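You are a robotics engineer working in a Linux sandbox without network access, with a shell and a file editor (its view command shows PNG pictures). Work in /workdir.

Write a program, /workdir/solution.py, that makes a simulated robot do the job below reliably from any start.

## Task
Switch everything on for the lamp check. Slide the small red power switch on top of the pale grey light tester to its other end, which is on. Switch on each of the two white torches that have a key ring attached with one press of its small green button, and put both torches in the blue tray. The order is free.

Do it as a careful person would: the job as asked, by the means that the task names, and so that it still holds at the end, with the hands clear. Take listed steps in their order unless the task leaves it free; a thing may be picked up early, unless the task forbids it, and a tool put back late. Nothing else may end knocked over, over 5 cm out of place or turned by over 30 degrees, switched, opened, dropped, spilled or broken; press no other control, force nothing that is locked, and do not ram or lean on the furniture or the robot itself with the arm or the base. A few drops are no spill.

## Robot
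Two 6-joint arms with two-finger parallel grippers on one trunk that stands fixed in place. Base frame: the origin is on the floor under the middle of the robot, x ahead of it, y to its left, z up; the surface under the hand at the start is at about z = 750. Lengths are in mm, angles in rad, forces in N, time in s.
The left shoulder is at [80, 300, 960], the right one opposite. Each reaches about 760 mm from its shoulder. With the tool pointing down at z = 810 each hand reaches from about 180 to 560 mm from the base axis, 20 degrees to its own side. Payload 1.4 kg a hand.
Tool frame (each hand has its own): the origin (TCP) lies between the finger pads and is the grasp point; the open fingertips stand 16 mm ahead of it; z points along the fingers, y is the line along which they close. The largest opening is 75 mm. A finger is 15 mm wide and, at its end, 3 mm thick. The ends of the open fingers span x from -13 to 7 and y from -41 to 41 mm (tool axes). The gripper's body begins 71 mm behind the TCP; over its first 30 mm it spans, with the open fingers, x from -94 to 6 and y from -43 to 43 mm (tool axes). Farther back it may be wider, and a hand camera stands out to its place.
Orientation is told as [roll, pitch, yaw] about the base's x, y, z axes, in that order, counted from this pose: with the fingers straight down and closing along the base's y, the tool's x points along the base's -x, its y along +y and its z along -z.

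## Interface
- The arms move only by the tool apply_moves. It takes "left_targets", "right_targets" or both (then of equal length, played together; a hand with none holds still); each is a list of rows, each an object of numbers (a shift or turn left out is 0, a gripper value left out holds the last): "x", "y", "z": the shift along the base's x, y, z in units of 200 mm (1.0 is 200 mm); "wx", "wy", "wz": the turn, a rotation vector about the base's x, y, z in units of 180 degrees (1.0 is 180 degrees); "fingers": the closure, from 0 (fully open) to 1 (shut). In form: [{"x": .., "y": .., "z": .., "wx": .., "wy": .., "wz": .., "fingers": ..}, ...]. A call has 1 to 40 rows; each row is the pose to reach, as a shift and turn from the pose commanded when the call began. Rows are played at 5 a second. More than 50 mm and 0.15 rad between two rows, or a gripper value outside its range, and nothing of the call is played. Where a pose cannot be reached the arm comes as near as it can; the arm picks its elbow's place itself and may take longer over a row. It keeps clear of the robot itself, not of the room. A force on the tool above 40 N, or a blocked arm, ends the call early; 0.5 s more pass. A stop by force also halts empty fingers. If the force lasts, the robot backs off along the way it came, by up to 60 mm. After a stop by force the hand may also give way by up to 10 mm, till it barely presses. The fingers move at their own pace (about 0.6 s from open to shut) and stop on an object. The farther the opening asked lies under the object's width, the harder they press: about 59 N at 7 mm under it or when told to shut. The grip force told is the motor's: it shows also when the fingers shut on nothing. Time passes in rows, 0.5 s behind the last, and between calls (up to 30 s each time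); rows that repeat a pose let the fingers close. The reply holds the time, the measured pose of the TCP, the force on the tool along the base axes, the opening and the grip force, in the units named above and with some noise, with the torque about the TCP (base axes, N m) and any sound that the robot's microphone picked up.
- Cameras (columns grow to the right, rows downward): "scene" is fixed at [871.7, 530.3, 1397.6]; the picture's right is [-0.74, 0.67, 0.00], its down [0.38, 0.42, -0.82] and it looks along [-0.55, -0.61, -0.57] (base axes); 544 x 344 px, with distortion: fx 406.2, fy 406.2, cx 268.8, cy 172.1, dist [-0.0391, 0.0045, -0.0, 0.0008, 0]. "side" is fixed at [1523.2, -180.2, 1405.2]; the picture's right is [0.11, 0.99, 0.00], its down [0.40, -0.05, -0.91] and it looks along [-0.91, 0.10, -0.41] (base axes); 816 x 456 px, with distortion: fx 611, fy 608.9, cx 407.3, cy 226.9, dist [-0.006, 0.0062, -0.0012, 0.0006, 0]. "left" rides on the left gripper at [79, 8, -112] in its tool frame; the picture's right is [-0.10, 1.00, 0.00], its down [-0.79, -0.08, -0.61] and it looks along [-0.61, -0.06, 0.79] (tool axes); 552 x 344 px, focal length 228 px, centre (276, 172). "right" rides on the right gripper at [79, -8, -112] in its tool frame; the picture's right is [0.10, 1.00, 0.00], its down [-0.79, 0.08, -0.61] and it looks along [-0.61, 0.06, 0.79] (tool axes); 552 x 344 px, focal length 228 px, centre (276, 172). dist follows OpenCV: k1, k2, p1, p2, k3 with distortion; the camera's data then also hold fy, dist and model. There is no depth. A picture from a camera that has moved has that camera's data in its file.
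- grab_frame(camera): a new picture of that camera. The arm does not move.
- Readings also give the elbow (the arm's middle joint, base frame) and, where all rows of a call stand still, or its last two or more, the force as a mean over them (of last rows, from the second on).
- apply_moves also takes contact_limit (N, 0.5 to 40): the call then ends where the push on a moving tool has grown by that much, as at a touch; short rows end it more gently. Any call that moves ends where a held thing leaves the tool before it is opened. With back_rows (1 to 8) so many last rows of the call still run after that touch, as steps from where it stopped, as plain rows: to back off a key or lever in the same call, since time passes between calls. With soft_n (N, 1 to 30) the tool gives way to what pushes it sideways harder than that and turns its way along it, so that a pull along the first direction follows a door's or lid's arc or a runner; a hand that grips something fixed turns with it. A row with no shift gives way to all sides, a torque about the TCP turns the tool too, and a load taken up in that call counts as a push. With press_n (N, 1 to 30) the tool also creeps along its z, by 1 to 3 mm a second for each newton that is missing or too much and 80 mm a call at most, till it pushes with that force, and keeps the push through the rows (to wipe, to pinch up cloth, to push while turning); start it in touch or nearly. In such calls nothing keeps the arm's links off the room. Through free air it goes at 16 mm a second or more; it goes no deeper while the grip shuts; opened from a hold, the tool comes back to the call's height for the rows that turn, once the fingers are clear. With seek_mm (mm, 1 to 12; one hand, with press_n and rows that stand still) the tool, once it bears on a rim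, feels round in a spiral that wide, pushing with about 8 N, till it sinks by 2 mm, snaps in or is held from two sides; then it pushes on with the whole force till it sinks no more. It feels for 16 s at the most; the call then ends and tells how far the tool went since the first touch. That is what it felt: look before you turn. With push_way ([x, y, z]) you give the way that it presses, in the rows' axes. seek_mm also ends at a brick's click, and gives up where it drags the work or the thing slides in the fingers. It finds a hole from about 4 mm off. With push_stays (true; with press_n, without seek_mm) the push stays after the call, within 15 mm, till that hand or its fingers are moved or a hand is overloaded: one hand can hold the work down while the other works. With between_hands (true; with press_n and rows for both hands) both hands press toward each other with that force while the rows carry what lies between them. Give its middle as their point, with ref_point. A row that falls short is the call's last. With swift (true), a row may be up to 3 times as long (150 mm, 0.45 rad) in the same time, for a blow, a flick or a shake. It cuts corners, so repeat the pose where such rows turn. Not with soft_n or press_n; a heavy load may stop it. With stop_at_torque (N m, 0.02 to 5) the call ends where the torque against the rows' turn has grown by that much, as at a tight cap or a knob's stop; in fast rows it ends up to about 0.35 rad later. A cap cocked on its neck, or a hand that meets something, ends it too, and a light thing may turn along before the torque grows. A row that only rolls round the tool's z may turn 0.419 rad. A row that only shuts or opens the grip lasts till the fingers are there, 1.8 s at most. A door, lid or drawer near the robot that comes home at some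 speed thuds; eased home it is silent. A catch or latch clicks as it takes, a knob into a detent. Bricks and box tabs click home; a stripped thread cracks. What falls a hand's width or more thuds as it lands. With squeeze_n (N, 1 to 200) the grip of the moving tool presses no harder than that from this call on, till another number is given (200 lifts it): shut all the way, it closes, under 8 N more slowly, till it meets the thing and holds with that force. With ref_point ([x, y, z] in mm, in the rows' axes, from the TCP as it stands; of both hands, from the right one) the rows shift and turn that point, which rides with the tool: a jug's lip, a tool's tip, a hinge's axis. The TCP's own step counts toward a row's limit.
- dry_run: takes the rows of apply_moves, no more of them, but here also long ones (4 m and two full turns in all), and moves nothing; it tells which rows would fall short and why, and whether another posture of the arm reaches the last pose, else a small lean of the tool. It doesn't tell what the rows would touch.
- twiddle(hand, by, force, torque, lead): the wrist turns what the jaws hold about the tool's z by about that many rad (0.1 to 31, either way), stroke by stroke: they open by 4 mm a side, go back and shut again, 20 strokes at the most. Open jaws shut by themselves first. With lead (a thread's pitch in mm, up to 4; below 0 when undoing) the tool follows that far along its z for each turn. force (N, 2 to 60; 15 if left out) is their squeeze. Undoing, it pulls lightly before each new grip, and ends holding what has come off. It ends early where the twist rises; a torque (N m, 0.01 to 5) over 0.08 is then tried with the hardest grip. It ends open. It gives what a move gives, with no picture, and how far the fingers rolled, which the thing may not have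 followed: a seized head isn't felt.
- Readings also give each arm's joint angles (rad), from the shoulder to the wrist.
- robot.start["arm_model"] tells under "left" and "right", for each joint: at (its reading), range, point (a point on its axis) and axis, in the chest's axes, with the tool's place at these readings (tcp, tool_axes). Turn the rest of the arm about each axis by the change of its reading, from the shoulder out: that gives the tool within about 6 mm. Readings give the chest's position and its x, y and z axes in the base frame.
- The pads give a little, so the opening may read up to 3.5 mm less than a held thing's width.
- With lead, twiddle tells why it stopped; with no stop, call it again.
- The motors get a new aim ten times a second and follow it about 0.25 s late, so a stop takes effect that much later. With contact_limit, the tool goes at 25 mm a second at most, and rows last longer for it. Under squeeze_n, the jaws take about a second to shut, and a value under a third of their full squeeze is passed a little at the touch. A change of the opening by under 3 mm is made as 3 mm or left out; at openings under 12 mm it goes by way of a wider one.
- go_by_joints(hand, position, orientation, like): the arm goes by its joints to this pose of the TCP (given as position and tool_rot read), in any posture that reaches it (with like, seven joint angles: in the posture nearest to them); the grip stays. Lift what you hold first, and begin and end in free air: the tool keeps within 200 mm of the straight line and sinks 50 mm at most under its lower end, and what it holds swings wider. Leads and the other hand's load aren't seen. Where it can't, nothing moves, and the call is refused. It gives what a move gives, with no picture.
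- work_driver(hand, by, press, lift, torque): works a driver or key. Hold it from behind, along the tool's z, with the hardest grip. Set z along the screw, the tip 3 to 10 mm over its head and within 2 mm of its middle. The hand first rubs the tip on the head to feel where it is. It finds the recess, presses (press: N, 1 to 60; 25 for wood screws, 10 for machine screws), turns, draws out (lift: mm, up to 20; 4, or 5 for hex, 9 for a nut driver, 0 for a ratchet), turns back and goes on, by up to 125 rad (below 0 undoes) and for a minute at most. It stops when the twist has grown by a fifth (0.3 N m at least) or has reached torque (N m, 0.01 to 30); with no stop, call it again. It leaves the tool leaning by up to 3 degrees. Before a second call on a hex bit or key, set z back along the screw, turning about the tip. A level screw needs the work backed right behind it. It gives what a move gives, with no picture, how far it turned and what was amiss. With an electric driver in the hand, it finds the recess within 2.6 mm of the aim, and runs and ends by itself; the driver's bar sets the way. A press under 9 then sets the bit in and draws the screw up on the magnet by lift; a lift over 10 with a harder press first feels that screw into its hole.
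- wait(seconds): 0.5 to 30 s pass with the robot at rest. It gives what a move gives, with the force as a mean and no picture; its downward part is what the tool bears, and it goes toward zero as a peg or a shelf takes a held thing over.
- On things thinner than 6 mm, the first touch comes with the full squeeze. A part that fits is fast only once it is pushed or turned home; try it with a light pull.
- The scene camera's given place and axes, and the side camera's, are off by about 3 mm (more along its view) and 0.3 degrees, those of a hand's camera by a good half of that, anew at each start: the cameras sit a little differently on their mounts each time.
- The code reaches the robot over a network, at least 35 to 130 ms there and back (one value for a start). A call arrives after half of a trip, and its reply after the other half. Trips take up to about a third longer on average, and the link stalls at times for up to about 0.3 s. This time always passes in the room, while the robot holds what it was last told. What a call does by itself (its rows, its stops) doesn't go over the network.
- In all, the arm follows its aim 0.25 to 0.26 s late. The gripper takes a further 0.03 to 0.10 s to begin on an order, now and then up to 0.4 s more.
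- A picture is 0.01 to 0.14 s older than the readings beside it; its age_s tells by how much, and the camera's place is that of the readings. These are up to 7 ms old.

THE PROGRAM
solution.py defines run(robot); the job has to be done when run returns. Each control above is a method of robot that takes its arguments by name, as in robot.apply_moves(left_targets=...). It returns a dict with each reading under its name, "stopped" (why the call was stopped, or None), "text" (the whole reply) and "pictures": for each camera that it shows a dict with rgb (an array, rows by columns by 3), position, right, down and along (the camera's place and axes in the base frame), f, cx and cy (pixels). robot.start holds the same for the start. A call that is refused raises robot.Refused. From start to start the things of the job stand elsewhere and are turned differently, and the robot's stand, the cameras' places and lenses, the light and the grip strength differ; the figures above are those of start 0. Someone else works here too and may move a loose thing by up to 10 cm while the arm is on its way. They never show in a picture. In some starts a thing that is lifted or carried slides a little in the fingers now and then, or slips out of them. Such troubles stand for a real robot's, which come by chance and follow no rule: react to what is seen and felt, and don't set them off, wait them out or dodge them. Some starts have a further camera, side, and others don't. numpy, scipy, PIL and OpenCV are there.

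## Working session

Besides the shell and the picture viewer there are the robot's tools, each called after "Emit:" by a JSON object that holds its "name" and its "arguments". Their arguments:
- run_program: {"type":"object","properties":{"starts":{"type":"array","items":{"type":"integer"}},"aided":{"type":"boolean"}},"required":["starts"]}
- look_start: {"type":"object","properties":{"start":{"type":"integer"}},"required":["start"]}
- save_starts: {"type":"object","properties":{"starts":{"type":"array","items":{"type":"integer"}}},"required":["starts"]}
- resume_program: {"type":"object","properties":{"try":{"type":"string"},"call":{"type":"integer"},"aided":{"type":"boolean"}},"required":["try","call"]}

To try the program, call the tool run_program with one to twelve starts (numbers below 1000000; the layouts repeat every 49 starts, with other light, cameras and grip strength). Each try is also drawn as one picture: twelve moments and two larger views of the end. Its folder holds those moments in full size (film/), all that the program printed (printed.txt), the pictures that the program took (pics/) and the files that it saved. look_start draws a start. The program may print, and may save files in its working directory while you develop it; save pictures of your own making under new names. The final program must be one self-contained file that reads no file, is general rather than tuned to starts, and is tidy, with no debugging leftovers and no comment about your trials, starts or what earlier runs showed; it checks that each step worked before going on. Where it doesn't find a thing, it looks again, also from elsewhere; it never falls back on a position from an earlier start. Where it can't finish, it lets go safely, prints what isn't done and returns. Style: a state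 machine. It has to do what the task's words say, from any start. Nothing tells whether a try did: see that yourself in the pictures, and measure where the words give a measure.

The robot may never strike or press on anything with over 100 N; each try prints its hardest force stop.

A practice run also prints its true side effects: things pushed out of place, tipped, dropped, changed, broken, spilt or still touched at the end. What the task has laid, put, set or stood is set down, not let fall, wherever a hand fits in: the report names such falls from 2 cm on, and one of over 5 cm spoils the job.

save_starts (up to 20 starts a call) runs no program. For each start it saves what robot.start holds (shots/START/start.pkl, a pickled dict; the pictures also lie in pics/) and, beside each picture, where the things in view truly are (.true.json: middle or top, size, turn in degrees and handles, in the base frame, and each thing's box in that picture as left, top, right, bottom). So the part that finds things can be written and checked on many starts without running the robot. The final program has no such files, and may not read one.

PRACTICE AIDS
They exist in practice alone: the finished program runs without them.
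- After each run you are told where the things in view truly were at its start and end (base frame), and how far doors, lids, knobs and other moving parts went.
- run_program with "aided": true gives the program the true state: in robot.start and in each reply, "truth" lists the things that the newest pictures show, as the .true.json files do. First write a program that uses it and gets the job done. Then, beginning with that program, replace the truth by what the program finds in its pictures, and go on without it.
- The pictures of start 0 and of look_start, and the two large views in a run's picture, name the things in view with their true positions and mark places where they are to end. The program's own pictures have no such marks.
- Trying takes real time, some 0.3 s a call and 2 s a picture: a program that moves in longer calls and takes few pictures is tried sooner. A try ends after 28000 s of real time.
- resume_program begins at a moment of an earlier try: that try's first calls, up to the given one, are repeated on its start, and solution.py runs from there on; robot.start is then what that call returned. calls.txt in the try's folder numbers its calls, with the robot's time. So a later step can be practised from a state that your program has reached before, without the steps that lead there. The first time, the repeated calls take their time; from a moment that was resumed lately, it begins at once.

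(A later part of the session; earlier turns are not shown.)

Emit:
{"name": "run_program", "arguments": {"starts": [17,5,6,9,10,12,13,15,16,18,19,20]}}

```text
start 17: the program ran to its end; ended at 375 s after 235 calls; force stops 0; side effects: none; picture: runs/018_start17/film.png
truly, at the start (base frame, mm): tester power slider middle [547.0, 221.0, 817.0], slid to 0.0 (shut 0.0, open 10.0); torch middle [459.0, 50.0, 762.0], turned -165.0 degrees; blue parts tray middle [427.0, -326.0, 770.0], turned -142.0 degrees; torch middle [599.0, 150.0, 762.0], turned -66.0 degrees; light tester middle [490.0, 250.0, 781.0], turned -90.0 degrees; press ram middle [690.0, 470.0, 910.0], slid to -0.0 (shut 0.0, open 52.0); press lever middle [639.0, 512.0, 1002.0], turned to -0.0 degrees (shut 0.0, open 100.0); mating upper half middle [670.0, 138.0, 757.0], turned 41.0 degrees; index card middle [610.0, -570.0, 751.0], turned 90.0 degrees; lower shell middle [685.0, 99.0, 757.0], turned 71.0 degrees; hair tie middle [767.0, -362.0, 811.0], turned 90.0 degrees; microfibre cloth middle [398.0, -663.0, 753.0], its own corners [[506.0, -765.0, 753.0], [501.0, -561.0, 753.0], [295.0, -565.0, 753.0], [300.0, -769.0, 754.0]], 100% lying open; tuck box lid middle [770.0, -370.0, 804.0], turned to -0.0 degrees (shut 0.0, open 150.0); tuck box middle [767.0, -370.0, 777.0], turned 90.0 degrees; light module middle [684.0, 39.0, 757.0], turned -131.0 degrees; screw jar middle [560.0, 660.0, 780.0], turned 90.0 degrees
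truly, at the end (base frame, mm): tester power slider middle [557.0, 221.0, 817.0], slid to 9.9 (shut 0.0, open 10.0); torch middle [445.0, -354.0, 766.0], turned -127.0 degrees; blue parts tray middle [427.0, -326.0, 770.0], turned -142.0 degrees; torch middle [405.0, -297.0, 766.0], turned 127.0 degrees; light tester middle [490.0, 250.0, 781.0], turned -90.0 degrees; press ram middle [690.0, 470.0, 910.0], slid to -0.0 (shut 0.0, open 52.0); press lever middle [639.0, 512.0, 1002.0], turned to -0.0 degrees (shut 0.0, open 100.0); mating upper half middle [670.0, 138.0, 757.0], turned 41.0 degrees; index card middle [610.0, -570.0, 751.0], turned 90.0 degrees; lower shell middle [685.0, 99.0, 757.0], turned 71.0 degrees; hair tie middle [767.0, -362.0, 811.0], turned 90.0 degrees; microfibre cloth middle [398.0, -663.0, 753.0], its own corners [[506.0, -765.0, 753.0], [501.0, -561.0, 753.0], [295.0, -565.0, 753.0], [300.0, -769.0, 754.0]], 100% lying open; tuck box lid middle [770.0, -370.0, 804.0], turned to -0.0 degrees (shut 0.0, open 150.0); tuck box middle [767.0, -370.0, 777.0], turned 90.0 degrees; screw jar middle [560.0, 660.0, 780.0], turned 90.0 degrees; light module middle [684.0, 39.0, 757.0], turned -131.0 degrees
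truly, parts that move: tester power slider slides from 0 (shut) to 10 (open) mm: 0 at the start, 0 to 10 on the way, 9.9 at the end; press ram slides from 0 (shut) to 52 (open) mm: -0 at the start, -0 to -0 on the way, -0 at the end; press lever turns from 0 (shut) to 100 (open) degrees: -0 at the start, -0 to -0 on the way, -0 at the end; tuck box lid turns from 0 (shut) to 150 (open) degrees: -0 at the start, -0 to -0 on the way, -0 at the end; torch button slides from 0 (shut) to 1 (open) mm: -0 at the start, -0 to -0 on the way, -0 at the end
Trouble: the fingers did not close on the torch
Done.

start 5: the program ran to its end; ended at 340 s after 221 calls; force stops 0; side effects: none; picture: runs/018_start5/film.png
truly, at the start (base frame, mm): tester power slider middle [547.0, 171.0, 817.0], slid to 0.0 (shut 0.0, open 10.0); torch middle [376.0, -88.0, 762.0], turned 140.0 degrees; blue parts tray middle [456.0, -327.0, 770.0], turned 23.0 degrees; torch middle [541.0, 25.0, 762.0], turned 167.0 degrees; light tester middle [490.0, 200.0, 781.0], turned -90.0 degrees; press lever middle [639.0, 462.0, 1002.0], turned to -0.0 degrees (shut 0.0, open 100.0); press ram middle [690.0, 420.0, 910.0], slid to -0.0 (shut 0.0, open 52.0); screw jar middle [560.0, 610.0, 780.0], turned 90.0 degrees; mating upper half middle [670.0, 88.0, 757.0], turned 41.0 degrees; torch middle [640.0, 570.0, 762.0], turned 159.0 degrees; hair tie middle [767.0, -412.0, 811.0], turned 90.0 degrees; light module middle [681.0, -70.0, 755.0], turned -96.0 degrees; steel parts dish middle [400.0, 670.0, 767.0], turned 90.0 degrees; light module middle [720.0, -109.0, 755.0], turned -80.0 degrees; tuck box lid middle [770.0, -420.0, 804.0], turned to -0.0 degrees (shut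 0.0, open 150.0); lower shell middle [685.0, 49.0, 757.0], turned 71.0 degrees
truly, at the end (base frame, mm): tester power slider middle [557.0, 171.0, 817.0], slid to 9.7 (shut 0.0, open 10.0); torch middle [444.0, -295.0, 767.0], turned 23.0 degrees; blue parts tray middle [456.0, -327.0, 770.0], turned 23.0 degrees; torch middle [473.0, -358.0, 766.0], turned -142.0 degrees; light tester middle [490.0, 200.0, 781.0], turned -90.0 degrees; press lever middle [639.0, 462.0, 1002.0], turned to -0.0 degrees (shut 0.0, open 100.0); press ram middle [690.0, 420.0, 910.0], slid to -0.0 (shut 0.0, open 52.0); mating upper half middle [670.0, 88.0, 757.0], turned 41.0 degrees; screw jar middle [560.0, 610.0, 780.0], turned 90.0 degrees; torch middle [640.0, 570.0, 762.0], turned 159.0 degrees; hair tie middle [767.0, -412.0, 811.0], turned 90.0 degrees; light module middle [681.0, -70.0, 755.0], turned -96.0 degrees; steel parts dish middle [400.0, 670.0, 767.0], turned 90.0 degrees; light module middle [720.0, -109.0, 755.0], turned -80.0 degrees; tuck box lid middle [770.0, -420.0, 804.0], turned to -0.0 degrees (shut 0.0, open 150.0); lower shell middle [685.0, 49.0, 757.0], turned 71.0 degrees
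truly, parts that move: tester power slider slides from 0 (shut) to 10 (open) mm: 0 at the start, 0 to 10 on the way, 9.7 at the end; press lever turns from 0 (shut) to 100 (open) degrees: -0 at the start, -0 to -0 on the way, -0 at the end; press ram slides from 0 (shut) to 52 (open) mm: -0 at the start, -0 to -0 on the way, -0 at the end; tuck box lid turns from 0 (shut) to 150 (open) degrees: -0 at the start, -0 to -0 on the way, -0 at the end; screwdriver direction slider slides from 0 (shut) to 7 (open) mm: 0 at the start, 0 to 0 on the way, 0 at the end; torch button slides from 0 (shut) to 1 (open) mm: -0 at the start, -0 to 0.4 on the way, -0 at the end
Done.

start 6: the program ran to its end; ended at 350 s after 222 calls; force stops 0; side effects: none; picture: runs/018_start6/film.png
truly, at the start (base frame, mm): tester power slider middle [597.0, 271.0, 817.0], slid to 0.0 (shut 0.0, open 10.0); torch middle [459.0, 136.0, 762.0], turned 95.0 degrees; blue parts tray middle [560.0, -134.0, 770.0], turned -120.0 degrees; torch middle [606.0, 153.0, 762.0], turned 114.0 degrees; light tester middle [540.0, 300.0, 781.0], turned -90.0 degrees; microfibre cloth middle [448.0, -613.0, 753.0], its own corners [[556.0, -715.0, 753.0], [551.0, -511.0, 753.0], [345.0, -515.0, 753.0], [350.0, -719.0, 754.0]], 100% lying open; mating upper half middle [720.0, 188.0, 757.0], turned 41.0 degrees; index card middle [660.0, -520.0, 751.0], turned 90.0 degrees; lower shell middle [735.0, 149.0, 757.0], turned 71.0 degrees; press ram middle [740.0, 520.0, 910.0], slid to -0.0 (shut 0.0, open 52.0); press lever middle [689.0, 562.0, 1002.0], turned to -0.0 degrees (shut 0.0, open 100.0); light module middle [734.0, 89.0, 757.0], turned -131.0 degrees; tuck box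 lid middle [820.0, -320.0, 804.0], turned to -0.0 degrees (shut 0.0, open 150.0); mating upper half middle [780.0, 143.0, 757.0], turned -166.0 degrees; tuck box middle [817.0, -320.0, 777.0], turned 90.0 degrees; mating upper half middle [799.0, 185.0, 755.0], turned 161.0 degrees
truly, at the end (base frame, mm): tester power slider middle [607.0, 271.0, 817.0], slid to 10.0 (shut 0.0, open 10.0); torch middle [531.0, -120.0, 766.0], turned 51.0 degrees; blue parts tray middle [568.0, -138.0, 770.0], turned -120.0 degrees; torch middle [601.0, -155.0, 766.0], turned -30.0 degrees; light tester middle [540.0, 300.0, 781.0], turned -90.0 degrees; microfibre cloth middle [448.0, -613.0, 753.0], its own corners [[556.0, -715.0, 753.0], [551.0, -511.0, 753.0], [345.0, -515.0, 753.0], [350.0, -719.0, 754.0]], 100% lying open; mating upper half middle [720.0, 188.0, 757.0], turned 41.0 degrees; lower shell middle [735.0, 149.0, 757.0], turned 71.0 degrees; index card middle [660.0, -520.0, 751.0], turned 90.0 degrees; press ram middle [740.0, 520.0, 910.0], slid to -0.0 (shut 0.0, open 52.0); press lever middle [689.0, 562.0, 1002.0], turned to -0.0 degrees (shut 0.0, open 100.0); light module middle [734.0, 89.0, 757.0], turned -131.0 degrees; mating upper half middle [780.0, 143.0, 757.0], turned -166.0 degrees; mating upper half middle [799.0, 185.0, 755.0], turned 161.0 degrees; light module middle [731.0, 30.0, 755.0], turned -96.0 degrees; light module middle [766.0, 73.0, 757.0], turned -106.0 degrees
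truly, parts that move: tester power slider slides from 0 (shut) to 10 (open) mm: 0 at the start, 0 to 10 on the way, 10 at the end; press ram slides from 0 (shut) to 52 (open) mm: -0 at the start, -0 to -0 on the way, -0 at the end; press lever turns from 0 (shut) to 100 (open) degrees: -0 at the start, -0 to -0 on the way, -0 at the end; tuck box lid turns from 0 (shut) to 150 (open) degrees: -0 at the start, -0 to -0 on the way, -0 at the end; screwdriver direction slider slides from 0 (shut) to 7 (open) mm: 0 at the start, 0 to 0 on the way, 0 at the end; torch button slides from 0 (shut) to 1 (open) mm: -0 at the start, -0 to 0.8 on the way, -0 at the end
Done.

start 9: the program ran to its end; ended at 410 s after 257 calls; force stops 0; side effects: none; picture: runs/018_start9/film.png
truly, at the start (base frame, mm): tester power slider middle [597.0, 271.0, 817.0], slid to 0.0 (shut 0.0, open 10.0); torch middle [470.0, 118.0, 762.0], turned -135.0 degrees; blue parts tray middle [487.0, -79.0, 770.0], turned -79.0 degrees; torch middle [663.0, 129.0, 762.0], turned 9.0 degrees; light tester middle [540.0, 300.0, 781.0], turned -90.0 degrees; microfibre cloth middle [448.0, -613.0, 753.0], its own corners [[556.0, -715.0, 753.0], [551.0, -511.0, 753.0], [345.0, -515.0, 753.0], [350.0, -719.0, 754.0]], 100% lying open; mating upper half middle [720.0, 188.0, 757.0], turned 41.0 degrees; index card middle [660.0, -520.0, 751.0], turned 90.0 degrees; lower shell middle [735.0, 149.0, 757.0], turned 71.0 degrees; press ram middle [740.0, 520.0, 910.0], slid to -0.0 (shut 0.0, open 52.0); press lever middle [689.0, 562.0, 1002.0], turned to -0.0 degrees (shut 0.0, open 100.0); light module middle [734.0, 89.0, 757.0], turned -131.0 degrees; hair tie middle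 [817.0, -312.0, 811.0], turned 90.0 degrees; tuck box lid middle [820.0, -320.0, 804.0], turned to -0.0 degrees (shut 0.0, open 150.0); mating upper half middle [780.0, 143.0, 757.0], turned -166.0 degrees; tuck box middle [817.0, -320.0, 777.0], turned 90.0 degrees
truly, at the end (base frame, mm): tester power slider middle [607.0, 271.0, 817.0], slid to 10.0 (shut 0.0, open 10.0); torch middle [454.0, -82.0, 766.0], turned 103.0 degrees; blue parts tray middle [493.0, -78.0, 770.0], turned -79.0 degrees; torch middle [530.0, -71.0, 766.0], turned 29.0 degrees; light tester middle [540.0, 300.0, 781.0], turned -90.0 degrees; microfibre cloth middle [448.0, -613.0, 753.0], its own corners [[556.0, -715.0, 753.0], [551.0, -511.0, 753.0], [345.0, -515.0, 753.0], [350.0, -719.0, 754.0]], 100% lying open; mating upper half middle [720.0, 188.0, 757.0], turned 41.0 degrees; index card middle [660.0, -520.0, 751.0], turned 90.0 degrees; lower shell middle [735.0, 149.0, 757.0], turned 71.0 degrees; press ram middle [740.0, 520.0, 910.0], slid to -0.0 (shut 0.0, open 52.0); press lever middle [689.0, 562.0, 1002.0], turned to -0.0 degrees (shut 0.0, open 100.0); light module middle [734.0, 89.0, 757.0], turned -131.0 degrees; hair tie middle [817.0, -312.0, 811.0], turned 90.0 degrees; mating upper half middle [780.0, 143.0, 757.0], turned -166.0 degrees; tuck box lid middle [820.0, -320.0, 804.0], turned to -0.0 degrees (shut 0.0, open 150.0); mating upper half middle [799.0, 185.0, 755.0], turned 161.0 degrees
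truly, parts that move: tester power slider slides from 0 (shut) to 10 (open) mm: 0 at the start, 0 to 10 on the way, 10 at the end; press ram slides from 0 (shut) to 52 (open) mm: -0 at the start, -0 to -0 on the way, -0 at the end; press lever turns from 0 (shut) to 100 (open) degrees: -0 at the start, -0 to -0 on the way, -0 at the end; tuck box lid turns from 0 (shut) to 150 (open) degrees: -0 at the start, -0 to -0 on the way, -0 at the end; torch button slides from 0 (shut) to 1 (open) mm: -0 at the start, -0 to -0 on the way, -0 at the end
Trouble: the left arm was stopped: stopped in row 4 (left hand): the held thing left the tool; the commanded pose is now the measured one
Done.

start 10: the program ran to its end; ended at 335 s after 211 calls; force stops 0; side effects: none; picture: runs/018_start10/film.png
truly, at the start (base frame, mm): tester power slider middle [547.0, 171.0, 817.0], slid to 0.0 (shut 0.0, open 10.0); torch middle [368.0, -116.0, 762.0], turned 165.0 degrees; blue parts tray middle [373.0, -343.0, 770.0], turned 83.0 degrees; torch middle [595.0, -58.0, 762.0], turned 166.0 degrees; light tester middle [490.0, 200.0, 781.0], turned -90.0 degrees; press lever middle [639.0, 462.0, 1002.0], turned to -0.0 degrees (shut 0.0, open 100.0); press ram middle [690.0, 420.0, 910.0], slid to -0.0 (shut 0.0, open 52.0); screw jar middle [560.0, 610.0, 780.0], turned 90.0 degrees; mating upper half middle [670.0, 88.0, 757.0], turned 41.0 degrees; torch middle [640.0, 570.0, 762.0], turned 159.0 degrees; hair tie middle [767.0, -412.0, 811.0], turned 90.0 degrees; light module middle [681.0, -70.0, 755.0], turned -96.0 degrees; steel parts dish middle [400.0, 670.0, 767.0], turned 90.0 degrees; light module middle [720.0, -109.0, 755.0],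 turned -80.0 degrees; tuck box lid middle [770.0, -420.0, 804.0], turned to -0.0 degrees (shut 0.0, open 150.0); lower shell middle [685.0, 49.0, 757.0], turned 71.0 degrees
truly, at the end (base frame, mm): tester power slider middle [557.0, 171.0, 817.0], slid to 9.9 (shut 0.0, open 10.0); torch middle [407.0, -349.0, 767.0], turned -8.0 degrees; blue parts tray middle [374.0, -345.0, 770.0], turned 83.0 degrees; torch middle [325.0, -359.0, 766.0], turned -143.0 degrees; light tester middle [490.0, 200.0, 781.0], turned -90.0 degrees; press lever middle [639.0, 462.0, 1002.0], turned to -0.0 degrees (shut 0.0, open 100.0); press ram middle [690.0, 420.0, 910.0], slid to -0.0 (shut 0.0, open 52.0); mating upper half middle [670.0, 88.0, 757.0], turned 41.0 degrees; screw jar middle [560.0, 610.0, 780.0], turned 90.0 degrees; torch middle [640.0, 570.0, 762.0], turned 159.0 degrees; hair tie middle [767.0, -412.0, 811.0], turned 90.0 degrees; steel parts dish middle [400.0, 670.0, 767.0], turned 90.0 degrees; light module middle [681.0, -70.0, 755.0], turned -96.0 degrees; tuck box lid middle [770.0, -420.0, 804.0], turned to -0.0 degrees (shut 0.0, open 150.0); light module middle [720.0, -109.0, 755.0], turned -80.0 degrees; lower shell middle [685.0, 49.0, 757.0], turned 71.0 degrees
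truly, parts that move: tester power slider slides from 0 (shut) to 10 (open) mm: 0 at the start, 0 to 10 on the way, 9.9 at the end; press lever turns from 0 (shut) to 100 (open) degrees: -0 at the start, -0 to -0 on the way, -0 at the end; press ram slides from 0 (shut) to 52 (open) mm: -0 at the start, -0 to -0 on the way, -0 at the end; tuck box lid turns from 0 (shut) to 150 (open) degrees: -0 at the start, -0 to -0 on the way, -0 at the end; torch button slides from 0 (shut) to 1 (open) mm: -0 at the start, -0 to -0 on the way, -0 at the end
Done.

start 12: the program ran to its end; ended at 280 s after 172 calls; force stops 0; side effects: none; picture: runs/018_start12/film.png
truly, at the start (base frame, mm): tester power slider middle [497.0, 221.0, 817.0], slid to 0.0 (shut 0.0, open 10.0); torch middle [337.0, 24.0, 762.0], turned 61.0 degrees; blue parts tray middle [438.0, -306.0, 770.0], turned -146.0 degrees; torch middle [473.0, -108.0, 762.0], turned -172.0 degrees; light tester middle [440.0, 250.0, 781.0], turned -90.0 degrees; press ram middle [640.0, 470.0, 910.0], slid to -0.0 (shut 0.0, open 52.0); mating upper half middle [620.0, 138.0, 757.0], turned 41.0 degrees; press lever middle [589.0, 512.0, 1002.0], turned to -0.0 degrees (shut 0.0, open 100.0); hair tie middle [717.0, -362.0, 811.0], turned 90.0 degrees; lower shell middle [635.0, 99.0, 757.0], turned 71.0 degrees; tuck box lid middle [720.0, -370.0, 804.0], turned to -0.0 degrees (shut 0.0, open 150.0); index card middle [560.0, -570.0, 751.0], turned 90.0 degrees; tuck box middle [717.0, -370.0, 777.0], turned 90.0 degrees; mating upper half middle [699.0, 135.0, 755.0], turned 161.0 degrees; mating upper half middle [680.0, 93.0, 757.0], turned -166.0 degrees; light module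 middle [634.0, 39.0, 757.0], turned -131.0 degrees
truly, at the end (base frame, mm): tester power slider middle [507.0, 221.0, 817.0], slid to 10.0 (shut 0.0, open 10.0); torch middle [459.0, -337.0, 766.0], turned -90.0 degrees; blue parts tray middle [438.0, -306.0, 770.0], turned -146.0 degrees; torch middle [435.0, -264.0, 766.0], turned 125.0 degrees; light tester middle [440.0, 250.0, 781.0], turned -90.0 degrees; press ram middle [640.0, 470.0, 910.0], slid to -0.0 (shut 0.0, open 52.0); mating upper half middle [620.0, 138.0, 757.0], turned 41.0 degrees; press lever middle [589.0, 512.0, 1002.0], turned to -0.0 degrees (shut 0.0, open 100.0); hair tie middle [717.0, -362.0, 811.0], turned 90.0 degrees; lower shell middle [635.0, 99.0, 757.0], turned 71.0 degrees; tuck box lid middle [720.0, -370.0, 804.0], turned to -0.0 degrees (shut 0.0, open 150.0); index card middle [560.0, -570.0, 751.0], turned 90.0 degrees; tuck box middle [717.0, -370.0, 777.0], turned 90.0 degrees; mating upper half middle [699.0, 135.0, 755.0], turned 161.0 degrees; mating upper half middle [680.0, 93.0, 757.0], turned -166.0 degrees; light module middle [634.0, 39.0, 757.0], turned -131.0 degrees
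truly, parts that move: tester power slider slides from 0 (shut) to 10 (open) mm: 0 at the start, 0 to 10 on the way, 10 at the end; press ram slides from 0 (shut) to 52 (open) mm: -0 at the start, -0 to -0 on the way, -0 at the end; press lever turns from 0 (shut) to 100 (open) degrees: -0 at the start, -0 to -0 on the way, -0 at the end; tuck box lid turns from 0 (shut) to 150 (open) degrees: -0 at the start, -0 to -0 on the way, -0 at the end; screwdriver direction slider slides from 0 (shut) to 7 (open) mm: 0 at the start, 0 to 0 on the way, 0 at the end; torch button slides from 0 (shut) to 1 (open) mm: -0 at the start, -0 to -0 on the way, -0 at the end
Done.

start 13: the program ran to its end; ended at 252 s after 169 calls; force stops 0; side effects: none; picture: runs/018_start13/film.png
truly, at the start (base frame, mm): tester power slider middle [497.0, 221.0, 817.0], slid to 0.0 (shut 0.0, open 10.0); torch middle [390.0, -23.0, 762.0], turned -17.0 degrees; blue parts tray middle [444.0, -291.0, 770.0], turned 164.0 degrees; torch middle [549.0, -59.0, 762.0], turned 74.0 degrees; light tester middle [440.0, 250.0, 781.0], turned -90.0 degrees; press ram middle [640.0, 470.0, 910.0], slid to -0.0 (shut 0.0, open 52.0); mating upper half middle [620.0, 138.0, 757.0], turned 41.0 degrees; press lever middle [589.0, 512.0, 1002.0], turned to -0.0 degrees (shut 0.0, open 100.0); hair tie middle [717.0, -362.0, 811.0], turned 90.0 degrees; lower shell middle [635.0, 99.0, 757.0], turned 71.0 degrees; tuck box lid middle [720.0, -370.0, 804.0], turned to -0.0 degrees (shut 0.0, open 150.0); index card middle [560.0, -570.0, 751.0], turned 90.0 degrees; tuck box middle [717.0, -370.0, 777.0], turned 90.0 degrees; mating upper half middle [699.0, 135.0, 755.0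], turned 161.0 degrees; mating upper half middle [680.0, 93.0, 757.0], turned -166.0 degrees; light module middle [634.0, 39.0, 757.0], turned -131.0 degrees
truly, at the end (base frame, mm): tester power slider middle [507.0, 221.0, 817.0], slid to 10.0 (shut 0.0, open 10.0); torch middle [433.0, -324.0, 766.0], turned -76.0 degrees; blue parts tray middle [444.0, -289.0, 770.0], turned 164.0 degrees; torch middle [474.0, -261.0, 766.0], turned 74.0 degrees; light tester middle [440.0, 250.0, 781.0], turned -90.0 degrees; press ram middle [640.0, 470.0, 910.0], slid to -0.0 (shut 0.0, open 52.0); mating upper half middle [620.0, 138.0, 757.0], turned 41.0 degrees; press lever middle [589.0, 512.0, 1002.0], turned to -0.0 degrees (shut 0.0, open 100.0); hair tie middle [717.0, -362.0, 811.0], turned 90.0 degrees; lower shell middle [635.0, 99.0, 757.0], turned 71.0 degrees; tuck box lid middle [720.0, -370.0, 804.0], turned to -0.0 degrees (shut 0.0, open 150.0); index card middle [560.0, -570.0, 751.0], turned 90.0 degrees; tuck box middle [717.0, -370.0, 777.0], turned 90.0 degrees; mating upper half middle [699.0, 135.0, 755.0], turned 161.0 degrees; mating upper half middle [680.0, 93.0, 757.0], turned -166.0 degrees; light module middle [634.0, 39.0, 757.0], turned -131.0 degrees
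truly, parts that move: tester power slider slides from 0 (shut) to 10 (open) mm: 0 at the start, 0 to 10 on the way, 10 at the end; press ram slides from 0 (shut) to 52 (open) mm: -0 at the start, -0 to -0 on the way, -0 at the end; press lever turns from 0 (shut) to 100 (open) degrees: -0 at the start, -0 to -0 on the way, -0 at the end; tuck box lid turns from 0 (shut) to 150 (open) degrees: -0 at the start, -0 to -0 on the way, -0 at the end; torch button slides from 0 (shut) to 1 (open) mm: -0 at the start, -0 to -0 on the way, -0 at the end; screwdriver direction slider slides from 0 (shut) to 7 (open) mm: 0 at the start, 0 to 0 on the way, 0 at the end
Done.

start 15: the program ran to its end; ended at 268 s after 176 calls; force stops 0; side effects: none; picture: runs/018_start15/film.png
truly, at the start (base frame, mm): tester power slider middle [497.0, 221.0, 817.0], slid to 0.0 (shut 0.0, open 10.0); torch middle [466.0, 132.0, 762.0], turned -50.0 degrees; blue parts tray middle [368.0, -315.0, 770.0], turned -1.0 degrees; torch middle [459.0, -54.0, 762.0], turned 23.0 degrees; light tester middle [440.0, 250.0, 781.0], turned -90.0 degrees; press ram middle [640.0, 470.0, 910.0], slid to -0.0 (shut 0.0, open 52.0); mating upper half middle [620.0, 138.0, 757.0], turned 41.0 degrees; press lever middle [589.0, 512.0, 1002.0], turned to -0.0 degrees (shut 0.0, open 100.0); hair tie middle [717.0, -362.0, 811.0], turned 90.0 degrees; lower shell middle [635.0, 99.0, 757.0], turned 71.0 degrees; tuck box lid middle [720.0, -370.0, 804.0], turned to -0.0 degrees (shut 0.0, open 150.0); index card middle [560.0, -570.0, 751.0], turned 90.0 degrees; tuck box middle [717.0, -370.0, 777.0], turned 90.0 degrees; mating upper half middle [699.0, 135.0, 755.0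], turned 161.0 degrees; mating upper half middle [680.0, 93.0, 757.0], turned -166.0 degrees; light module middle [634.0, 39.0, 757.0], turned -131.0 degrees
truly, at the end (base frame, mm): tester power slider middle [507.0, 221.0, 817.0], slid to 10.0 (shut 0.0, open 10.0); torch middle [370.0, -351.0, 766.0], turned 166.0 degrees; blue parts tray middle [368.0, -315.0, 770.0], turned -1.0 degrees; torch middle [373.0, -279.0, 766.0], turned -1.0 degrees; light tester middle [440.0, 250.0, 781.0], turned -90.0 degrees; press ram middle [640.0, 470.0, 910.0], slid to -0.0 (shut 0.0, open 52.0); mating upper half middle [620.0, 138.0, 757.0], turned 41.0 degrees; press lever middle [589.0, 512.0, 1002.0], turned to -0.0 degrees (shut 0.0, open 100.0); hair tie middle [717.0, -362.0, 811.0], turned 90.0 degrees; lower shell middle [635.0, 99.0, 757.0], turned 71.0 degrees; tuck box lid middle [720.0, -370.0, 804.0], turned to -0.0 degrees (shut 0.0, open 150.0); index card middle [560.0, -570.0, 751.0], turned 90.0 degrees; tuck box middle [717.0, -370.0, 777.0], turned 90.0 degrees; mating upper half middle [699.0, 135.0, 755.0], turned 161.0 degrees; mating upper half middle [680.0, 93.0, 757.0], turned -166.0 degrees; light module middle [634.0, 39.0, 757.0], turned -131.0 degrees
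truly, parts that move: tester power slider slides from 0 (shut) to 10 (open) mm: 0 at the start, 0 to 10 on the way, 10 at the end; press ram slides from 0 (shut) to 52 (open) mm: -0 at the start, -0 to -0 on the way, -0 at the end; press lever turns from 0 (shut) to 100 (open) degrees: -0 at the start, -0 to -0 on the way, -0 at the end; tuck box lid turns from 0 (shut) to 150 (open) degrees: -0 at the start, -0 to -0 on the way, -0 at the end; screwdriver direction slider slides from 0 (shut) to 7 (open) mm: 0 at the start, 0 to 0 on the way, 0 at the end; torch button slides from 0 (shut) to 1 (open) mm: -0 at the start, -0 to -0 on the way, -0 at the end
Done.

start 16: the program ran to its end; ended at 345 s after 213 calls; force stops 0; side effects: none; picture: runs/018_start16/film.png
truly, at the start (base frame, mm): tester power slider middle [547.0, 221.0, 817.0], slid to 0.0 (shut 0.0, open 10.0); torch middle [529.0, 4.0, 762.0], turned -91.0 degrees; blue parts tray middle [403.0, -192.0, 770.0], turned -38.0 degrees; torch middle [594.0, -140.0, 762.0], turned -172.0 degrees; light tester middle [490.0, 250.0, 781.0], turned -90.0 degrees; mating upper half middle [670.0, 138.0, 757.0], turned 41.0 degrees; index card middle [610.0, -570.0, 751.0], turned 90.0 degrees; lower shell middle [685.0, 99.0, 757.0], turned 71.0 degrees; hair tie middle [767.0, -362.0, 811.0], turned 90.0 degrees; microfibre cloth middle [398.0, -663.0, 753.0], its own corners [[506.0, -765.0, 753.0], [501.0, -561.0, 753.0], [295.0, -565.0, 753.0], [300.0, -769.0, 754.0]], 100% lying open; tuck box lid middle [770.0, -370.0, 804.0], turned to -0.0 degrees (shut 0.0, open 150.0); tuck box middle [767.0, -370.0, 777.0], turned 90.0 degrees; light module middle [684.0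, 39.0, 757.0], turned -131.0 degrees; screw jar middle [560.0, 660.0, 780.0], turned 90.0 degrees; mating upper half middle [749.0, 135.0, 755.0], turned 161.0 degrees; mating upper half middle [730.0, 93.0, 757.0], turned -166.0 degrees
truly, at the end (base frame, mm): tester power slider middle [557.0, 221.0, 817.0], slid to 10.0 (shut 0.0, open 10.0); torch middle [422.0, -167.0, 767.0], turned 53.0 degrees; blue parts tray middle [403.0, -192.0, 770.0], turned -38.0 degrees; torch middle [391.0, -245.0, 766.0], turned -84.0 degrees; light tester middle [490.0, 250.0, 781.0], turned -90.0 degrees; mating upper half middle [670.0, 138.0, 757.0], turned 41.0 degrees; index card middle [610.0, -570.0, 751.0], turned 90.0 degrees; lower shell middle [685.0, 99.0, 757.0], turned 71.0 degrees; hair tie middle [767.0, -362.0, 811.0], turned 90.0 degrees; microfibre cloth middle [398.0, -663.0, 753.0], its own corners [[506.0, -765.0, 753.0], [501.0, -561.0, 753.0], [295.0, -565.0, 753.0], [300.0, -769.0, 754.0]], 100% lying open; tuck box lid middle [770.0, -370.0, 804.0], turned to -0.0 degrees (shut 0.0, open 150.0); tuck box middle [767.0, -370.0, 777.0], turned 90.0 degrees; mating upper half middle [749.0, 135.0, 755.0], turned 161.0 degrees; light module middle [684.0, 39.0, 757.0], turned -131.0 degrees; mating upper half middle [730.0, 93.0, 757.0], turned -166.0 degrees; light module middle [681.0, -20.0, 755.0], turned -96.0 degrees
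truly, parts that move: tester power slider slides from 0 (shut) to 10 (open) mm: 0 at the start, 0 to 10 on the way, 10 at the end; tuck box lid turns from 0 (shut) to 150 (open) degrees: -0 at the start, -0 to -0 on the way, -0 at the end; press ram slides from 0 (shut) to 52 (open) mm: -0 at the start, -0 to -0 on the way, -0 at the end; press lever turns from 0 (shut) to 100 (open) degrees: -0 at the start, -0 to -0 on the way, -0 at the end; torch button slides from 0 (shut) to 1 (open) mm: -0 at the start, -0 to 0.4 on the way, -0 at the end
Done.

start 18: the program ran to its end; ended at 344 s after 221 calls; force stops 0; side effects: none; picture: runs/018_start18/film.png
truly, at the start (base frame, mm): tester power slider middle [597.0, 171.0, 817.0], slid to 0.0 (shut 0.0, open 10.0); torch middle [526.0, 92.0, 762.0], turned 157.0 degrees; blue parts tray middle [434.0, -260.0, 770.0], turned 151.0 degrees; torch middle [598.0, -45.0, 762.0], turned 52.0 degrees; light tester middle [540.0, 200.0, 781.0], turned -90.0 degrees; press lever middle [689.0, 462.0, 1002.0], turned to -0.0 degrees (shut 0.0, open 100.0); press ram middle [740.0, 420.0, 910.0], slid to -0.0 (shut 0.0, open 52.0); screw jar middle [610.0, 610.0, 780.0], turned 90.0 degrees; steel parts dish middle [450.0, 670.0, 767.0], turned 90.0 degrees; mating upper half middle [720.0, 88.0, 757.0], turned 41.0 degrees; torch middle [690.0, 570.0, 762.0], turned 159.0 degrees; light module middle [731.0, -70.0, 755.0], turned -96.0 degrees; microfibre cloth middle [448.0, -713.0, 753.0], its own corners [[556.0, -815.0, 753.0], [551.0, -611.0, 753.0], [345.0, -615.0, 753.0], [350.0, -819.0, 754.0]], 100% lying open; index card middle [660.0, -620.0, 751.0], turned 90.0 degrees; hair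 tie middle [817.0, -412.0, 811.0], turned 90.0 degrees; lower shell middle [735.0, 49.0, 757.0], turned 71.0 degrees
truly, at the end (base frame, mm): tester power slider middle [607.0, 171.0, 817.0], slid to 10.0 (shut 0.0, open 10.0); torch middle [450.0, -232.0, 767.0], turned 106.0 degrees; blue parts tray middle [434.0, -260.0, 770.0], turned 151.0 degrees; torch middle [417.0, -296.0, 766.0], turned -15.0 degrees; light tester middle [540.0, 199.0, 781.0], turned -90.0 degrees; press lever middle [689.0, 462.0, 1002.0], turned to -0.0 degrees (shut 0.0, open 100.0); press ram middle [740.0, 420.0, 910.0], slid to -0.0 (shut 0.0, open 52.0); screw jar middle [610.0, 610.0, 780.0], turned 90.0 degrees; steel parts dish middle [450.0, 670.0, 767.0], turned 90.0 degrees; mating upper half middle [720.0, 88.0, 757.0], turned 41.0 degrees; torch middle [690.0, 570.0, 762.0], turned 159.0 degrees; light module middle [731.0, -70.0, 755.0], turned -96.0 degrees; lower shell middle [735.0, 49.0, 757.0], turned 71.0 degrees; microfibre cloth middle [448.0, -713.0, 753.0], its own corners [[556.0, -815.0, 753.0], [551.0, -611.0, 753.0], [345.0, -615.0, 753.0], [350.0, -819.0, 754.0]], 100% lying open; index card middle [660.0, -620.0, 751.0], turned 90.0 degrees; hair tie middle [817.0, -412.0, 811.0], turned 90.0 degrees
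truly, parts that move: tester power slider slides from 0 (shut) to 10 (open) mm: 0 at the start, 0 to 10 on the way, 10 at the end; press lever turns from 0 (shut) to 100 (open) degrees: -0 at the start, -0 to -0 on the way, -0 at the end; press ram slides from 0 (shut) to 52 (open) mm: -0 at the start, -0 to -0 on the way, -0 at the end; tuck box lid turns from 0 (shut) to 150 (open) degrees: -0 at the start, -0 to -0 on the way, -0 at the end; screwdriver direction slider slides from 0 (shut) to 7 (open) mm: 0 at the start, 0 to 0 on the way, 0 at the end; torch button slides from 0 (shut) to 1 (open) mm: -0 at the start, -0 to -0 on the way, -0 at the end
Done.

start 19: the program ran to its end; ended at 272 s after 187 calls; force stops 0; side effects: none; picture: runs/018_start19/film.png
truly, at the start (base frame, mm): tester power slider middle [547.0, 171.0, 817.0], slid to 0.0 (shut 0.0, open 10.0); torch middle [360.0, -31.0, 762.0], turned 99.0 degrees; blue parts tray middle [454.0, -297.0, 770.0], turned 120.0 degrees; torch middle [596.0, -88.0, 762.0], turned 29.0 degrees; light tester middle [490.0, 200.0, 781.0], turned -90.0 degrees; press lever middle [639.0, 462.0, 1002.0], turned to -0.0 degrees (shut 0.0, open 100.0); press ram middle [690.0, 420.0, 910.0], slid to -0.0 (shut 0.0, open 52.0); screw jar middle [560.0, 610.0, 780.0], turned 90.0 degrees; mating upper half middle [670.0, 88.0, 757.0], turned 41.0 degrees; torch middle [640.0, 570.0, 762.0], turned 159.0 degrees; light module middle [681.0, -70.0, 755.0], turned -96.0 degrees; hair tie middle [767.0, -412.0, 811.0], turned 90.0 degrees; steel parts dish middle [400.0, 670.0, 767.0], turned 90.0 degrees; light module middle [720.0, -109.0, 755.0], turned -80.0 degrees; tuck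 box lid middle [770.0, -420.0, 804.0], turned to -0.0 degrees (shut 0.0, open 150.0); lower shell middle [685.0, 49.0, 757.0], turned 71.0 degrees
truly, at the end (base frame, mm): tester power slider middle [557.0, 171.0, 817.0], slid to 10.0 (shut 0.0, open 10.0); torch middle [422.0, -314.0, 766.0], turned -91.0 degrees; blue parts tray middle [454.0, -297.0, 770.0], turned 120.0 degrees; torch middle [485.0, -280.0, 766.0], turned 32.0 degrees; light tester middle [490.0, 200.0, 781.0], turned -90.0 degrees; press lever middle [639.0, 462.0, 1002.0], turned to -0.0 degrees (shut 0.0, open 100.0); press ram middle [690.0, 420.0, 910.0], slid to -0.0 (shut 0.0, open 52.0); mating upper half middle [670.0, 88.0, 757.0], turned 41.0 degrees; light module middle [681.0, -70.0, 755.0], turned -96.0 degrees; hair tie middle [767.0, -412.0, 811.0], turned 90.0 degrees; steel parts dish middle [400.0, 670.0, 767.0], turned 90.0 degrees; light module middle [720.0, -109.0, 755.0], turned -80.0 degrees; tuck box lid middle [770.0, -420.0, 804.0], turned to -0.0 degrees (shut 0.0, open 150.0); lower shell middle [685.0, 49.0, 757.0], turned 71.0 degrees; tuck box middle [767.0, -420.0, 777.0], turned 90.0 degrees; index card middle [610.0, -620.0, 751.0], turned 90.0 degrees
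truly, parts that move: tester power slider slides from 0 (shut) to 10 (open) mm: 0 at the start, 0 to 10 on the way, 10 at the end; press lever turns from 0 (shut) to 100 (open) degrees: -0 at the start, -0 to -0 on the way, -0 at the end; press ram slides from 0 (shut) to 52 (open) mm: -0 at the start, -0 to -0 on the way, -0 at the end; tuck box lid turns from 0 (shut) to 150 (open) degrees: -0 at the start, -0 to -0 on the way, -0 at the end; torch button slides from 0 (shut) to 1 (open) mm: -0 at the start, -0 to -0 on the way, -0 at the end
Done.

start 20: the program ran to its end; ended at 284 s after 182 calls; force stops 0; side effects: none; picture: runs/018_start20/film.png
truly, at the start (base frame, mm): tester power slider middle [547.0, 221.0, 817.0], slid to 0.0 (shut 0.0, open 10.0); torch middle [417.0, -44.0, 762.0], turned 13.0 degrees; blue parts tray middle [377.0, -264.0, 770.0], turned -77.0 degrees; torch middle [596.0, 45.0, 762.0], turned 4.0 degrees; light tester middle [490.0, 250.0, 781.0], turned -90.0 degrees; press ram middle [690.0, 470.0, 910.0], slid to -0.0 (shut 0.0, open 52.0); press lever middle [639.0, 512.0, 1002.0], turned to -0.0 degrees (shut 0.0, open 100.0); mating upper half middle [670.0, 138.0, 757.0], turned 41.0 degrees; index card middle [610.0, -570.0, 751.0], turned 90.0 degrees; lower shell middle [685.0, 99.0, 757.0], turned 71.0 degrees; hair tie middle [767.0, -362.0, 811.0], turned 90.0 degrees; tuck box lid middle [770.0, -370.0, 804.0], turned to -0.0 degrees (shut 0.0, open 150.0); microfibre cloth middle [398.0, -663.0, 753.0], its own corners [[506.0, -765.0, 753.0], [501.0, -561.0, 753.0], [295.0, -565.0, 753.0], [300.0, -769.0, 754.0]], 100% lying open; tuck box middle [767.0, -370.0, 777.0], turned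 90.0 degrees; screw jar middle [560.0, 660.0, 780.0], turned 90.0 degrees; light module middle [684.0, 39.0, 757.0], turned -131.0 degrees
truly, at the end (base frame, mm): tester power slider middle [557.0, 221.0, 817.0], slid to 10.0 (shut 0.0, open 10.0); torch middle [415.0, -257.0, 767.0], turned -77.0 degrees; blue parts tray middle [377.0, -264.0, 770.0], turned -77.0 degrees; torch middle [339.0, -273.0, 766.0], turned -75.0 degrees; light tester middle [490.0, 250.0, 781.0], turned -90.0 degrees; press ram middle [690.0, 470.0, 910.0], slid to -0.0 (shut 0.0, open 52.0); press lever middle [639.0, 512.0, 1002.0], turned to -0.0 degrees (shut 0.0, open 100.0); mating upper half middle [670.0, 138.0, 757.0], turned 41.0 degrees; lower shell middle [685.0, 99.0, 757.0], turned 71.0 degrees; index card middle [610.0, -570.0, 751.0], turned 90.0 degrees; hair tie middle [767.0, -362.0, 811.0], turned 90.0 degrees; tuck box lid middle [770.0, -370.0, 804.0], turned to -0.0 degrees (shut 0.0, open 150.0); microfibre cloth middle [398.0, -663.0, 753.0], its own corners [[506.0, -765.0, 753.0], [501.0, -561.0, 753.0], [295.0, -565.0, 753.0], [300.0, -769.0, 754.0]], 100% lying open; tuck box middle [767.0, -370.0, 777.0], turned 90.0 degrees; screw jar middle [560.0, 660.0, 780.0], turned 90.0 degrees; light module middle [684.0, 39.0, 757.0], turned -131.0 degrees
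truly, parts that move: tester power slider slides from 0 (shut) to 10 (open) mm: 0 at the start, 0 to 10 on the way, 10 at the end; press ram slides from 0 (shut) to 52 (open) mm: -0 at the start, -0 to -0 on the way, -0 at the end; press lever turns from 0 (shut) to 100 (open) degrees: -0 at the start, -0 to -0 on the way, -0 at the end; tuck box lid turns from 0 (shut) to 150 (open) degrees: -0 at the start, -0 to -0 on the way, -0 at the end; screwdriver direction slider slides from 0 (shut) to 7 (open) mm: 0 at the start, 0 to 0 on the way, 0 at the end
Done.
```

```bash
cd /workdir; grep -v 'bear\|gone\|tester\|cand' runs/018_start9/dbg.txt | grep -B12 -A22 Trouble | cut -c1-190; echo ======; grep -v 'bear\|gone\|tester\|cand' runs/018_start17/dbg.txt | grep -B9 -A18 Trouble | cut -c1-190; echo =====; grep -E 'plan|tray|lowered| to |gauge' runs/018_start6/dbg.txt | cut -c1-150
```

```text
   gauge [0. 0. 0.] 0.0 0.0 True 152
[249] set_down
   lowered [ 0.5 -0.9  1.2] 31.2
   sight [403.1  75.5 750. ] 16.0 fit 0.88 contrast 0.53 ring 0.92 slot 0.31 glow 0.93 True 164
[263] choose
   plan press left [ 8.  0. -0.] ease 0.3
   sight [402.2  75.4 750. ] 15.9 fit 1.0 contrast 0.73 ring 0.92 slot 0.39 glow 1.04 True 167
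[269] press
   sight [402.1  75.5 750. ] 16.1 fit 0.97 contrast 0.79 ring 0.94 slot 0.48 glow 1.11 True 172
   sight [402.   75.4 750. ] 16.1 fit 0.93 contrast 0.65 ring 0.82 slot 0.48 glow 1.17 True 179
   miss [ 1.5 -1.1  0.5] [ 0.1  0.1 -0. ]
   >> 180 apply_moves ['heard: click', 'stopped in row 4 (left hand): the held thing left the tool; the commanded pose is now the measured one']
Trouble: the left arm was stopped: stopped in row 4 (left hand): the held thing left the tool; the commanded pose is now the measured one
[286] recover
[289] survey
    [(array([540.3, 302.8, 750. ]), -2.4), (array([492.4, -78.5, 750. ]), -169.2), (array([401.9,  73. , 750. ]), 14.1), (array([455.6, -81.7, 754. ]), 102.8)] [False, True]
[314] choose
   plan press right [ 8.  0. 15.] ease 0.3
   sight [401.6  74.  750. ] 13.3 fit 0.95 contrast 0.69 ring 1.0 slot 0.34 glow 1.01 True 199
[327] press
   sight [401.5  73.9 750. ] 13.2 fit 0.94 contrast 0.58 ring 0.96 slot 0.37 glow 1.29 True 203
   sight [401.5  74.  750. ] 13.4 fit 0.78 contrast 0.49 ring 0.98 slot 0.32 glow 2.8 True 210
   miss [-1.8 -0.5  0.9] [-0.3  0.5 -0.1]
[342] choose
   plan pick right [-0.  0. 10.] ease 0.3
   sight [401.6  73.9 750. ] 13.5 fit 0.97 contrast 0.65 ring 0.94 slot 0.38 glow 1.1 True 214
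[345] pick
   sight [401.4  73.8 750. ] 13.1 fit 0.96 contrast 0.52 ring 0.94 slot 0.44 glow 3.04 True 219
   sight [401.7  74.  750. ] 13.4 fit 0.66 contrast 0.4 ring 0.94 slot 0.37 glow 1.62 True 226
   miss [-0.3 -0.7  1.6] [-0.3  0.3 -0.3]
   gripped 31.2 20.6
   gauge [ 0.1 -0.3  0. ] 0.0 0.8 True 228
[363] carry
   to [527.7 -71.7 754. ] 26 0.94
   gauge [-0.1 -0.2  0. ] 0.1 0.94 True 230
======
   plan pick left [-0. 25. -0.] ease 0.2
   sight [598.8 149.6 750. ] -66.4 fit 0.97 contrast 0.77 ring 0.83 slot 0.36 glow 1.14 True 118
[194] pick
   sight [598.9 149.4 750. ] -66.2 fit 0.98 contrast 0.52 ring 1.0 slot 0.39 glow 1.45 True 122
   sight [598.3 149.7 750. ] -65.9 fit 0.87 contrast 0.34 ring 0.48 slot 0.26 glow 1.12 True 129
   miss [2.2 0.7 2.5] [-0.1 -0.2 -0.5]
   sight [598.6 149.5 750. ] -66.1 fit 0.82 contrast 0.34 ring 0.62 slot 0.19 glow 1.1 True 136
   miss [ 0.7 -0.5  1.8] [ 0.3 -0.5 -0. ]
   gripped 15.9 20.0
Trouble: the fingers did not close on the torch
[217] recover
[220] survey
    [(array([490.1, 250.3, 750. ]), -0.9), (array([ 426.4, -325.8,  750. ]), -52.5), (array([ 447.4, -354.5,  754. ]), -127.2), (array([600. , 146.2, 750. ]), -67.7)] [True, False]
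[245] choose
   plan pick left [-0. 25. -0.] ease 0.16
   sight [599.7 146.3 750. ] -67.6 fit 0.97 contrast 0.76 ring 0.93 slot 0.35 glow 1.14 True 156
[256] pick
   sight [599.5 146.4 750. ] -67.6 fit 0.94 contrast 0.48 ring 0.88 slot 0.38 glow 1.39 True 160
   sight [599.5 146.5 750. ] -67.5 fit 0.81 contrast 0.35 ring 0.75 slot 0.2 glow 1.12 True 167
   miss [ 2.5 -0.3  1.7] [-0.3 -0.6 -0.3]
   gripped 26.7 20.8
   gauge [1.4 3.2 0. ] -2.4 0.71 True 169
[271] carry
   to [400.  25. 750.] -135 0.24
   gauge [-0.4 -0.1  0. ] 0.3 0.78 True 172
[278] set_down
   lowered [-1.1  1.  -0.2] 26.7
   sight [398.3  26.3 750. ] -134.6 fit 0.97 contrast 0.81 ring 0.93 slot 0.33 glow 1.41 True 179
=====
   plan press right [ 8.  0. 15.] ease 0.3
   plan pick left [180.   0.  10.] ease 0.3
   gauge [0.1 0.1 0. ] -0.1 0.96 True 61
   to [400.   0. 750.] 45 0.26
   gauge [-0.3 -0.1  0. ] 0.8 0.96 True 64
   lowered [0.2 0.4 2.7] 31.0
   plan press left [ 8.  0. -0.] ease 0.3
   plan pick right [-0.  0. 10.] ease 0.3
   gauge [0.4 1.4 0. ] -1.2 0.92 True 114
   to [ 528.2 -115.9  754. ] 60 0.95
   gauge [-0.4 -0.4  0. ] 0.2 0.94 True 116
   tray (array([ 560.8, -132.9,  750. ]), 150.0, 0.81, (0.88266045, 0.6297947014448337))
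   lowered [-0.9  1.6  1. ] 31.0
   plan pick left [180.  10.  20.] ease 0.3
   gauge [0.2 0.9 0. ] -0.1 0.95 True 143
   to [400.   0. 750.] 90 0.24
   gauge [-0.9 -0.1  0. ] 0.7 0.71 True 146
   lowered [0.6 0.8 0.8] 30.7
   plan press right [ 8.  0. -0.] ease 0.28
   plan pick right [-0.  0. 20.] ease 0.3
   gauge [0. 0. 0.] 0.0 0.97 True 189
   to [ 592.  -150.9  754. ] -30 0.95
   gauge [1.  0.2 0. ] -0.8 0.88 True 192
   tray (array([ 567.9, -138.7,  750. ]), 150.0, 0.69, (0.7173738, 0.3002647443776672))
   to [ 599.1 -156.7  754. ] -30 0.95
   gauge [-0.1 -0.1  0. ] 0.3 0.91 True 194
   tray (array([ 568.1, -138.5,  750. ]), 150.1, 0.69, (0.7501194, 0.34323762010468456))
   lowered [2.3 2.  2.6] 31.0
```

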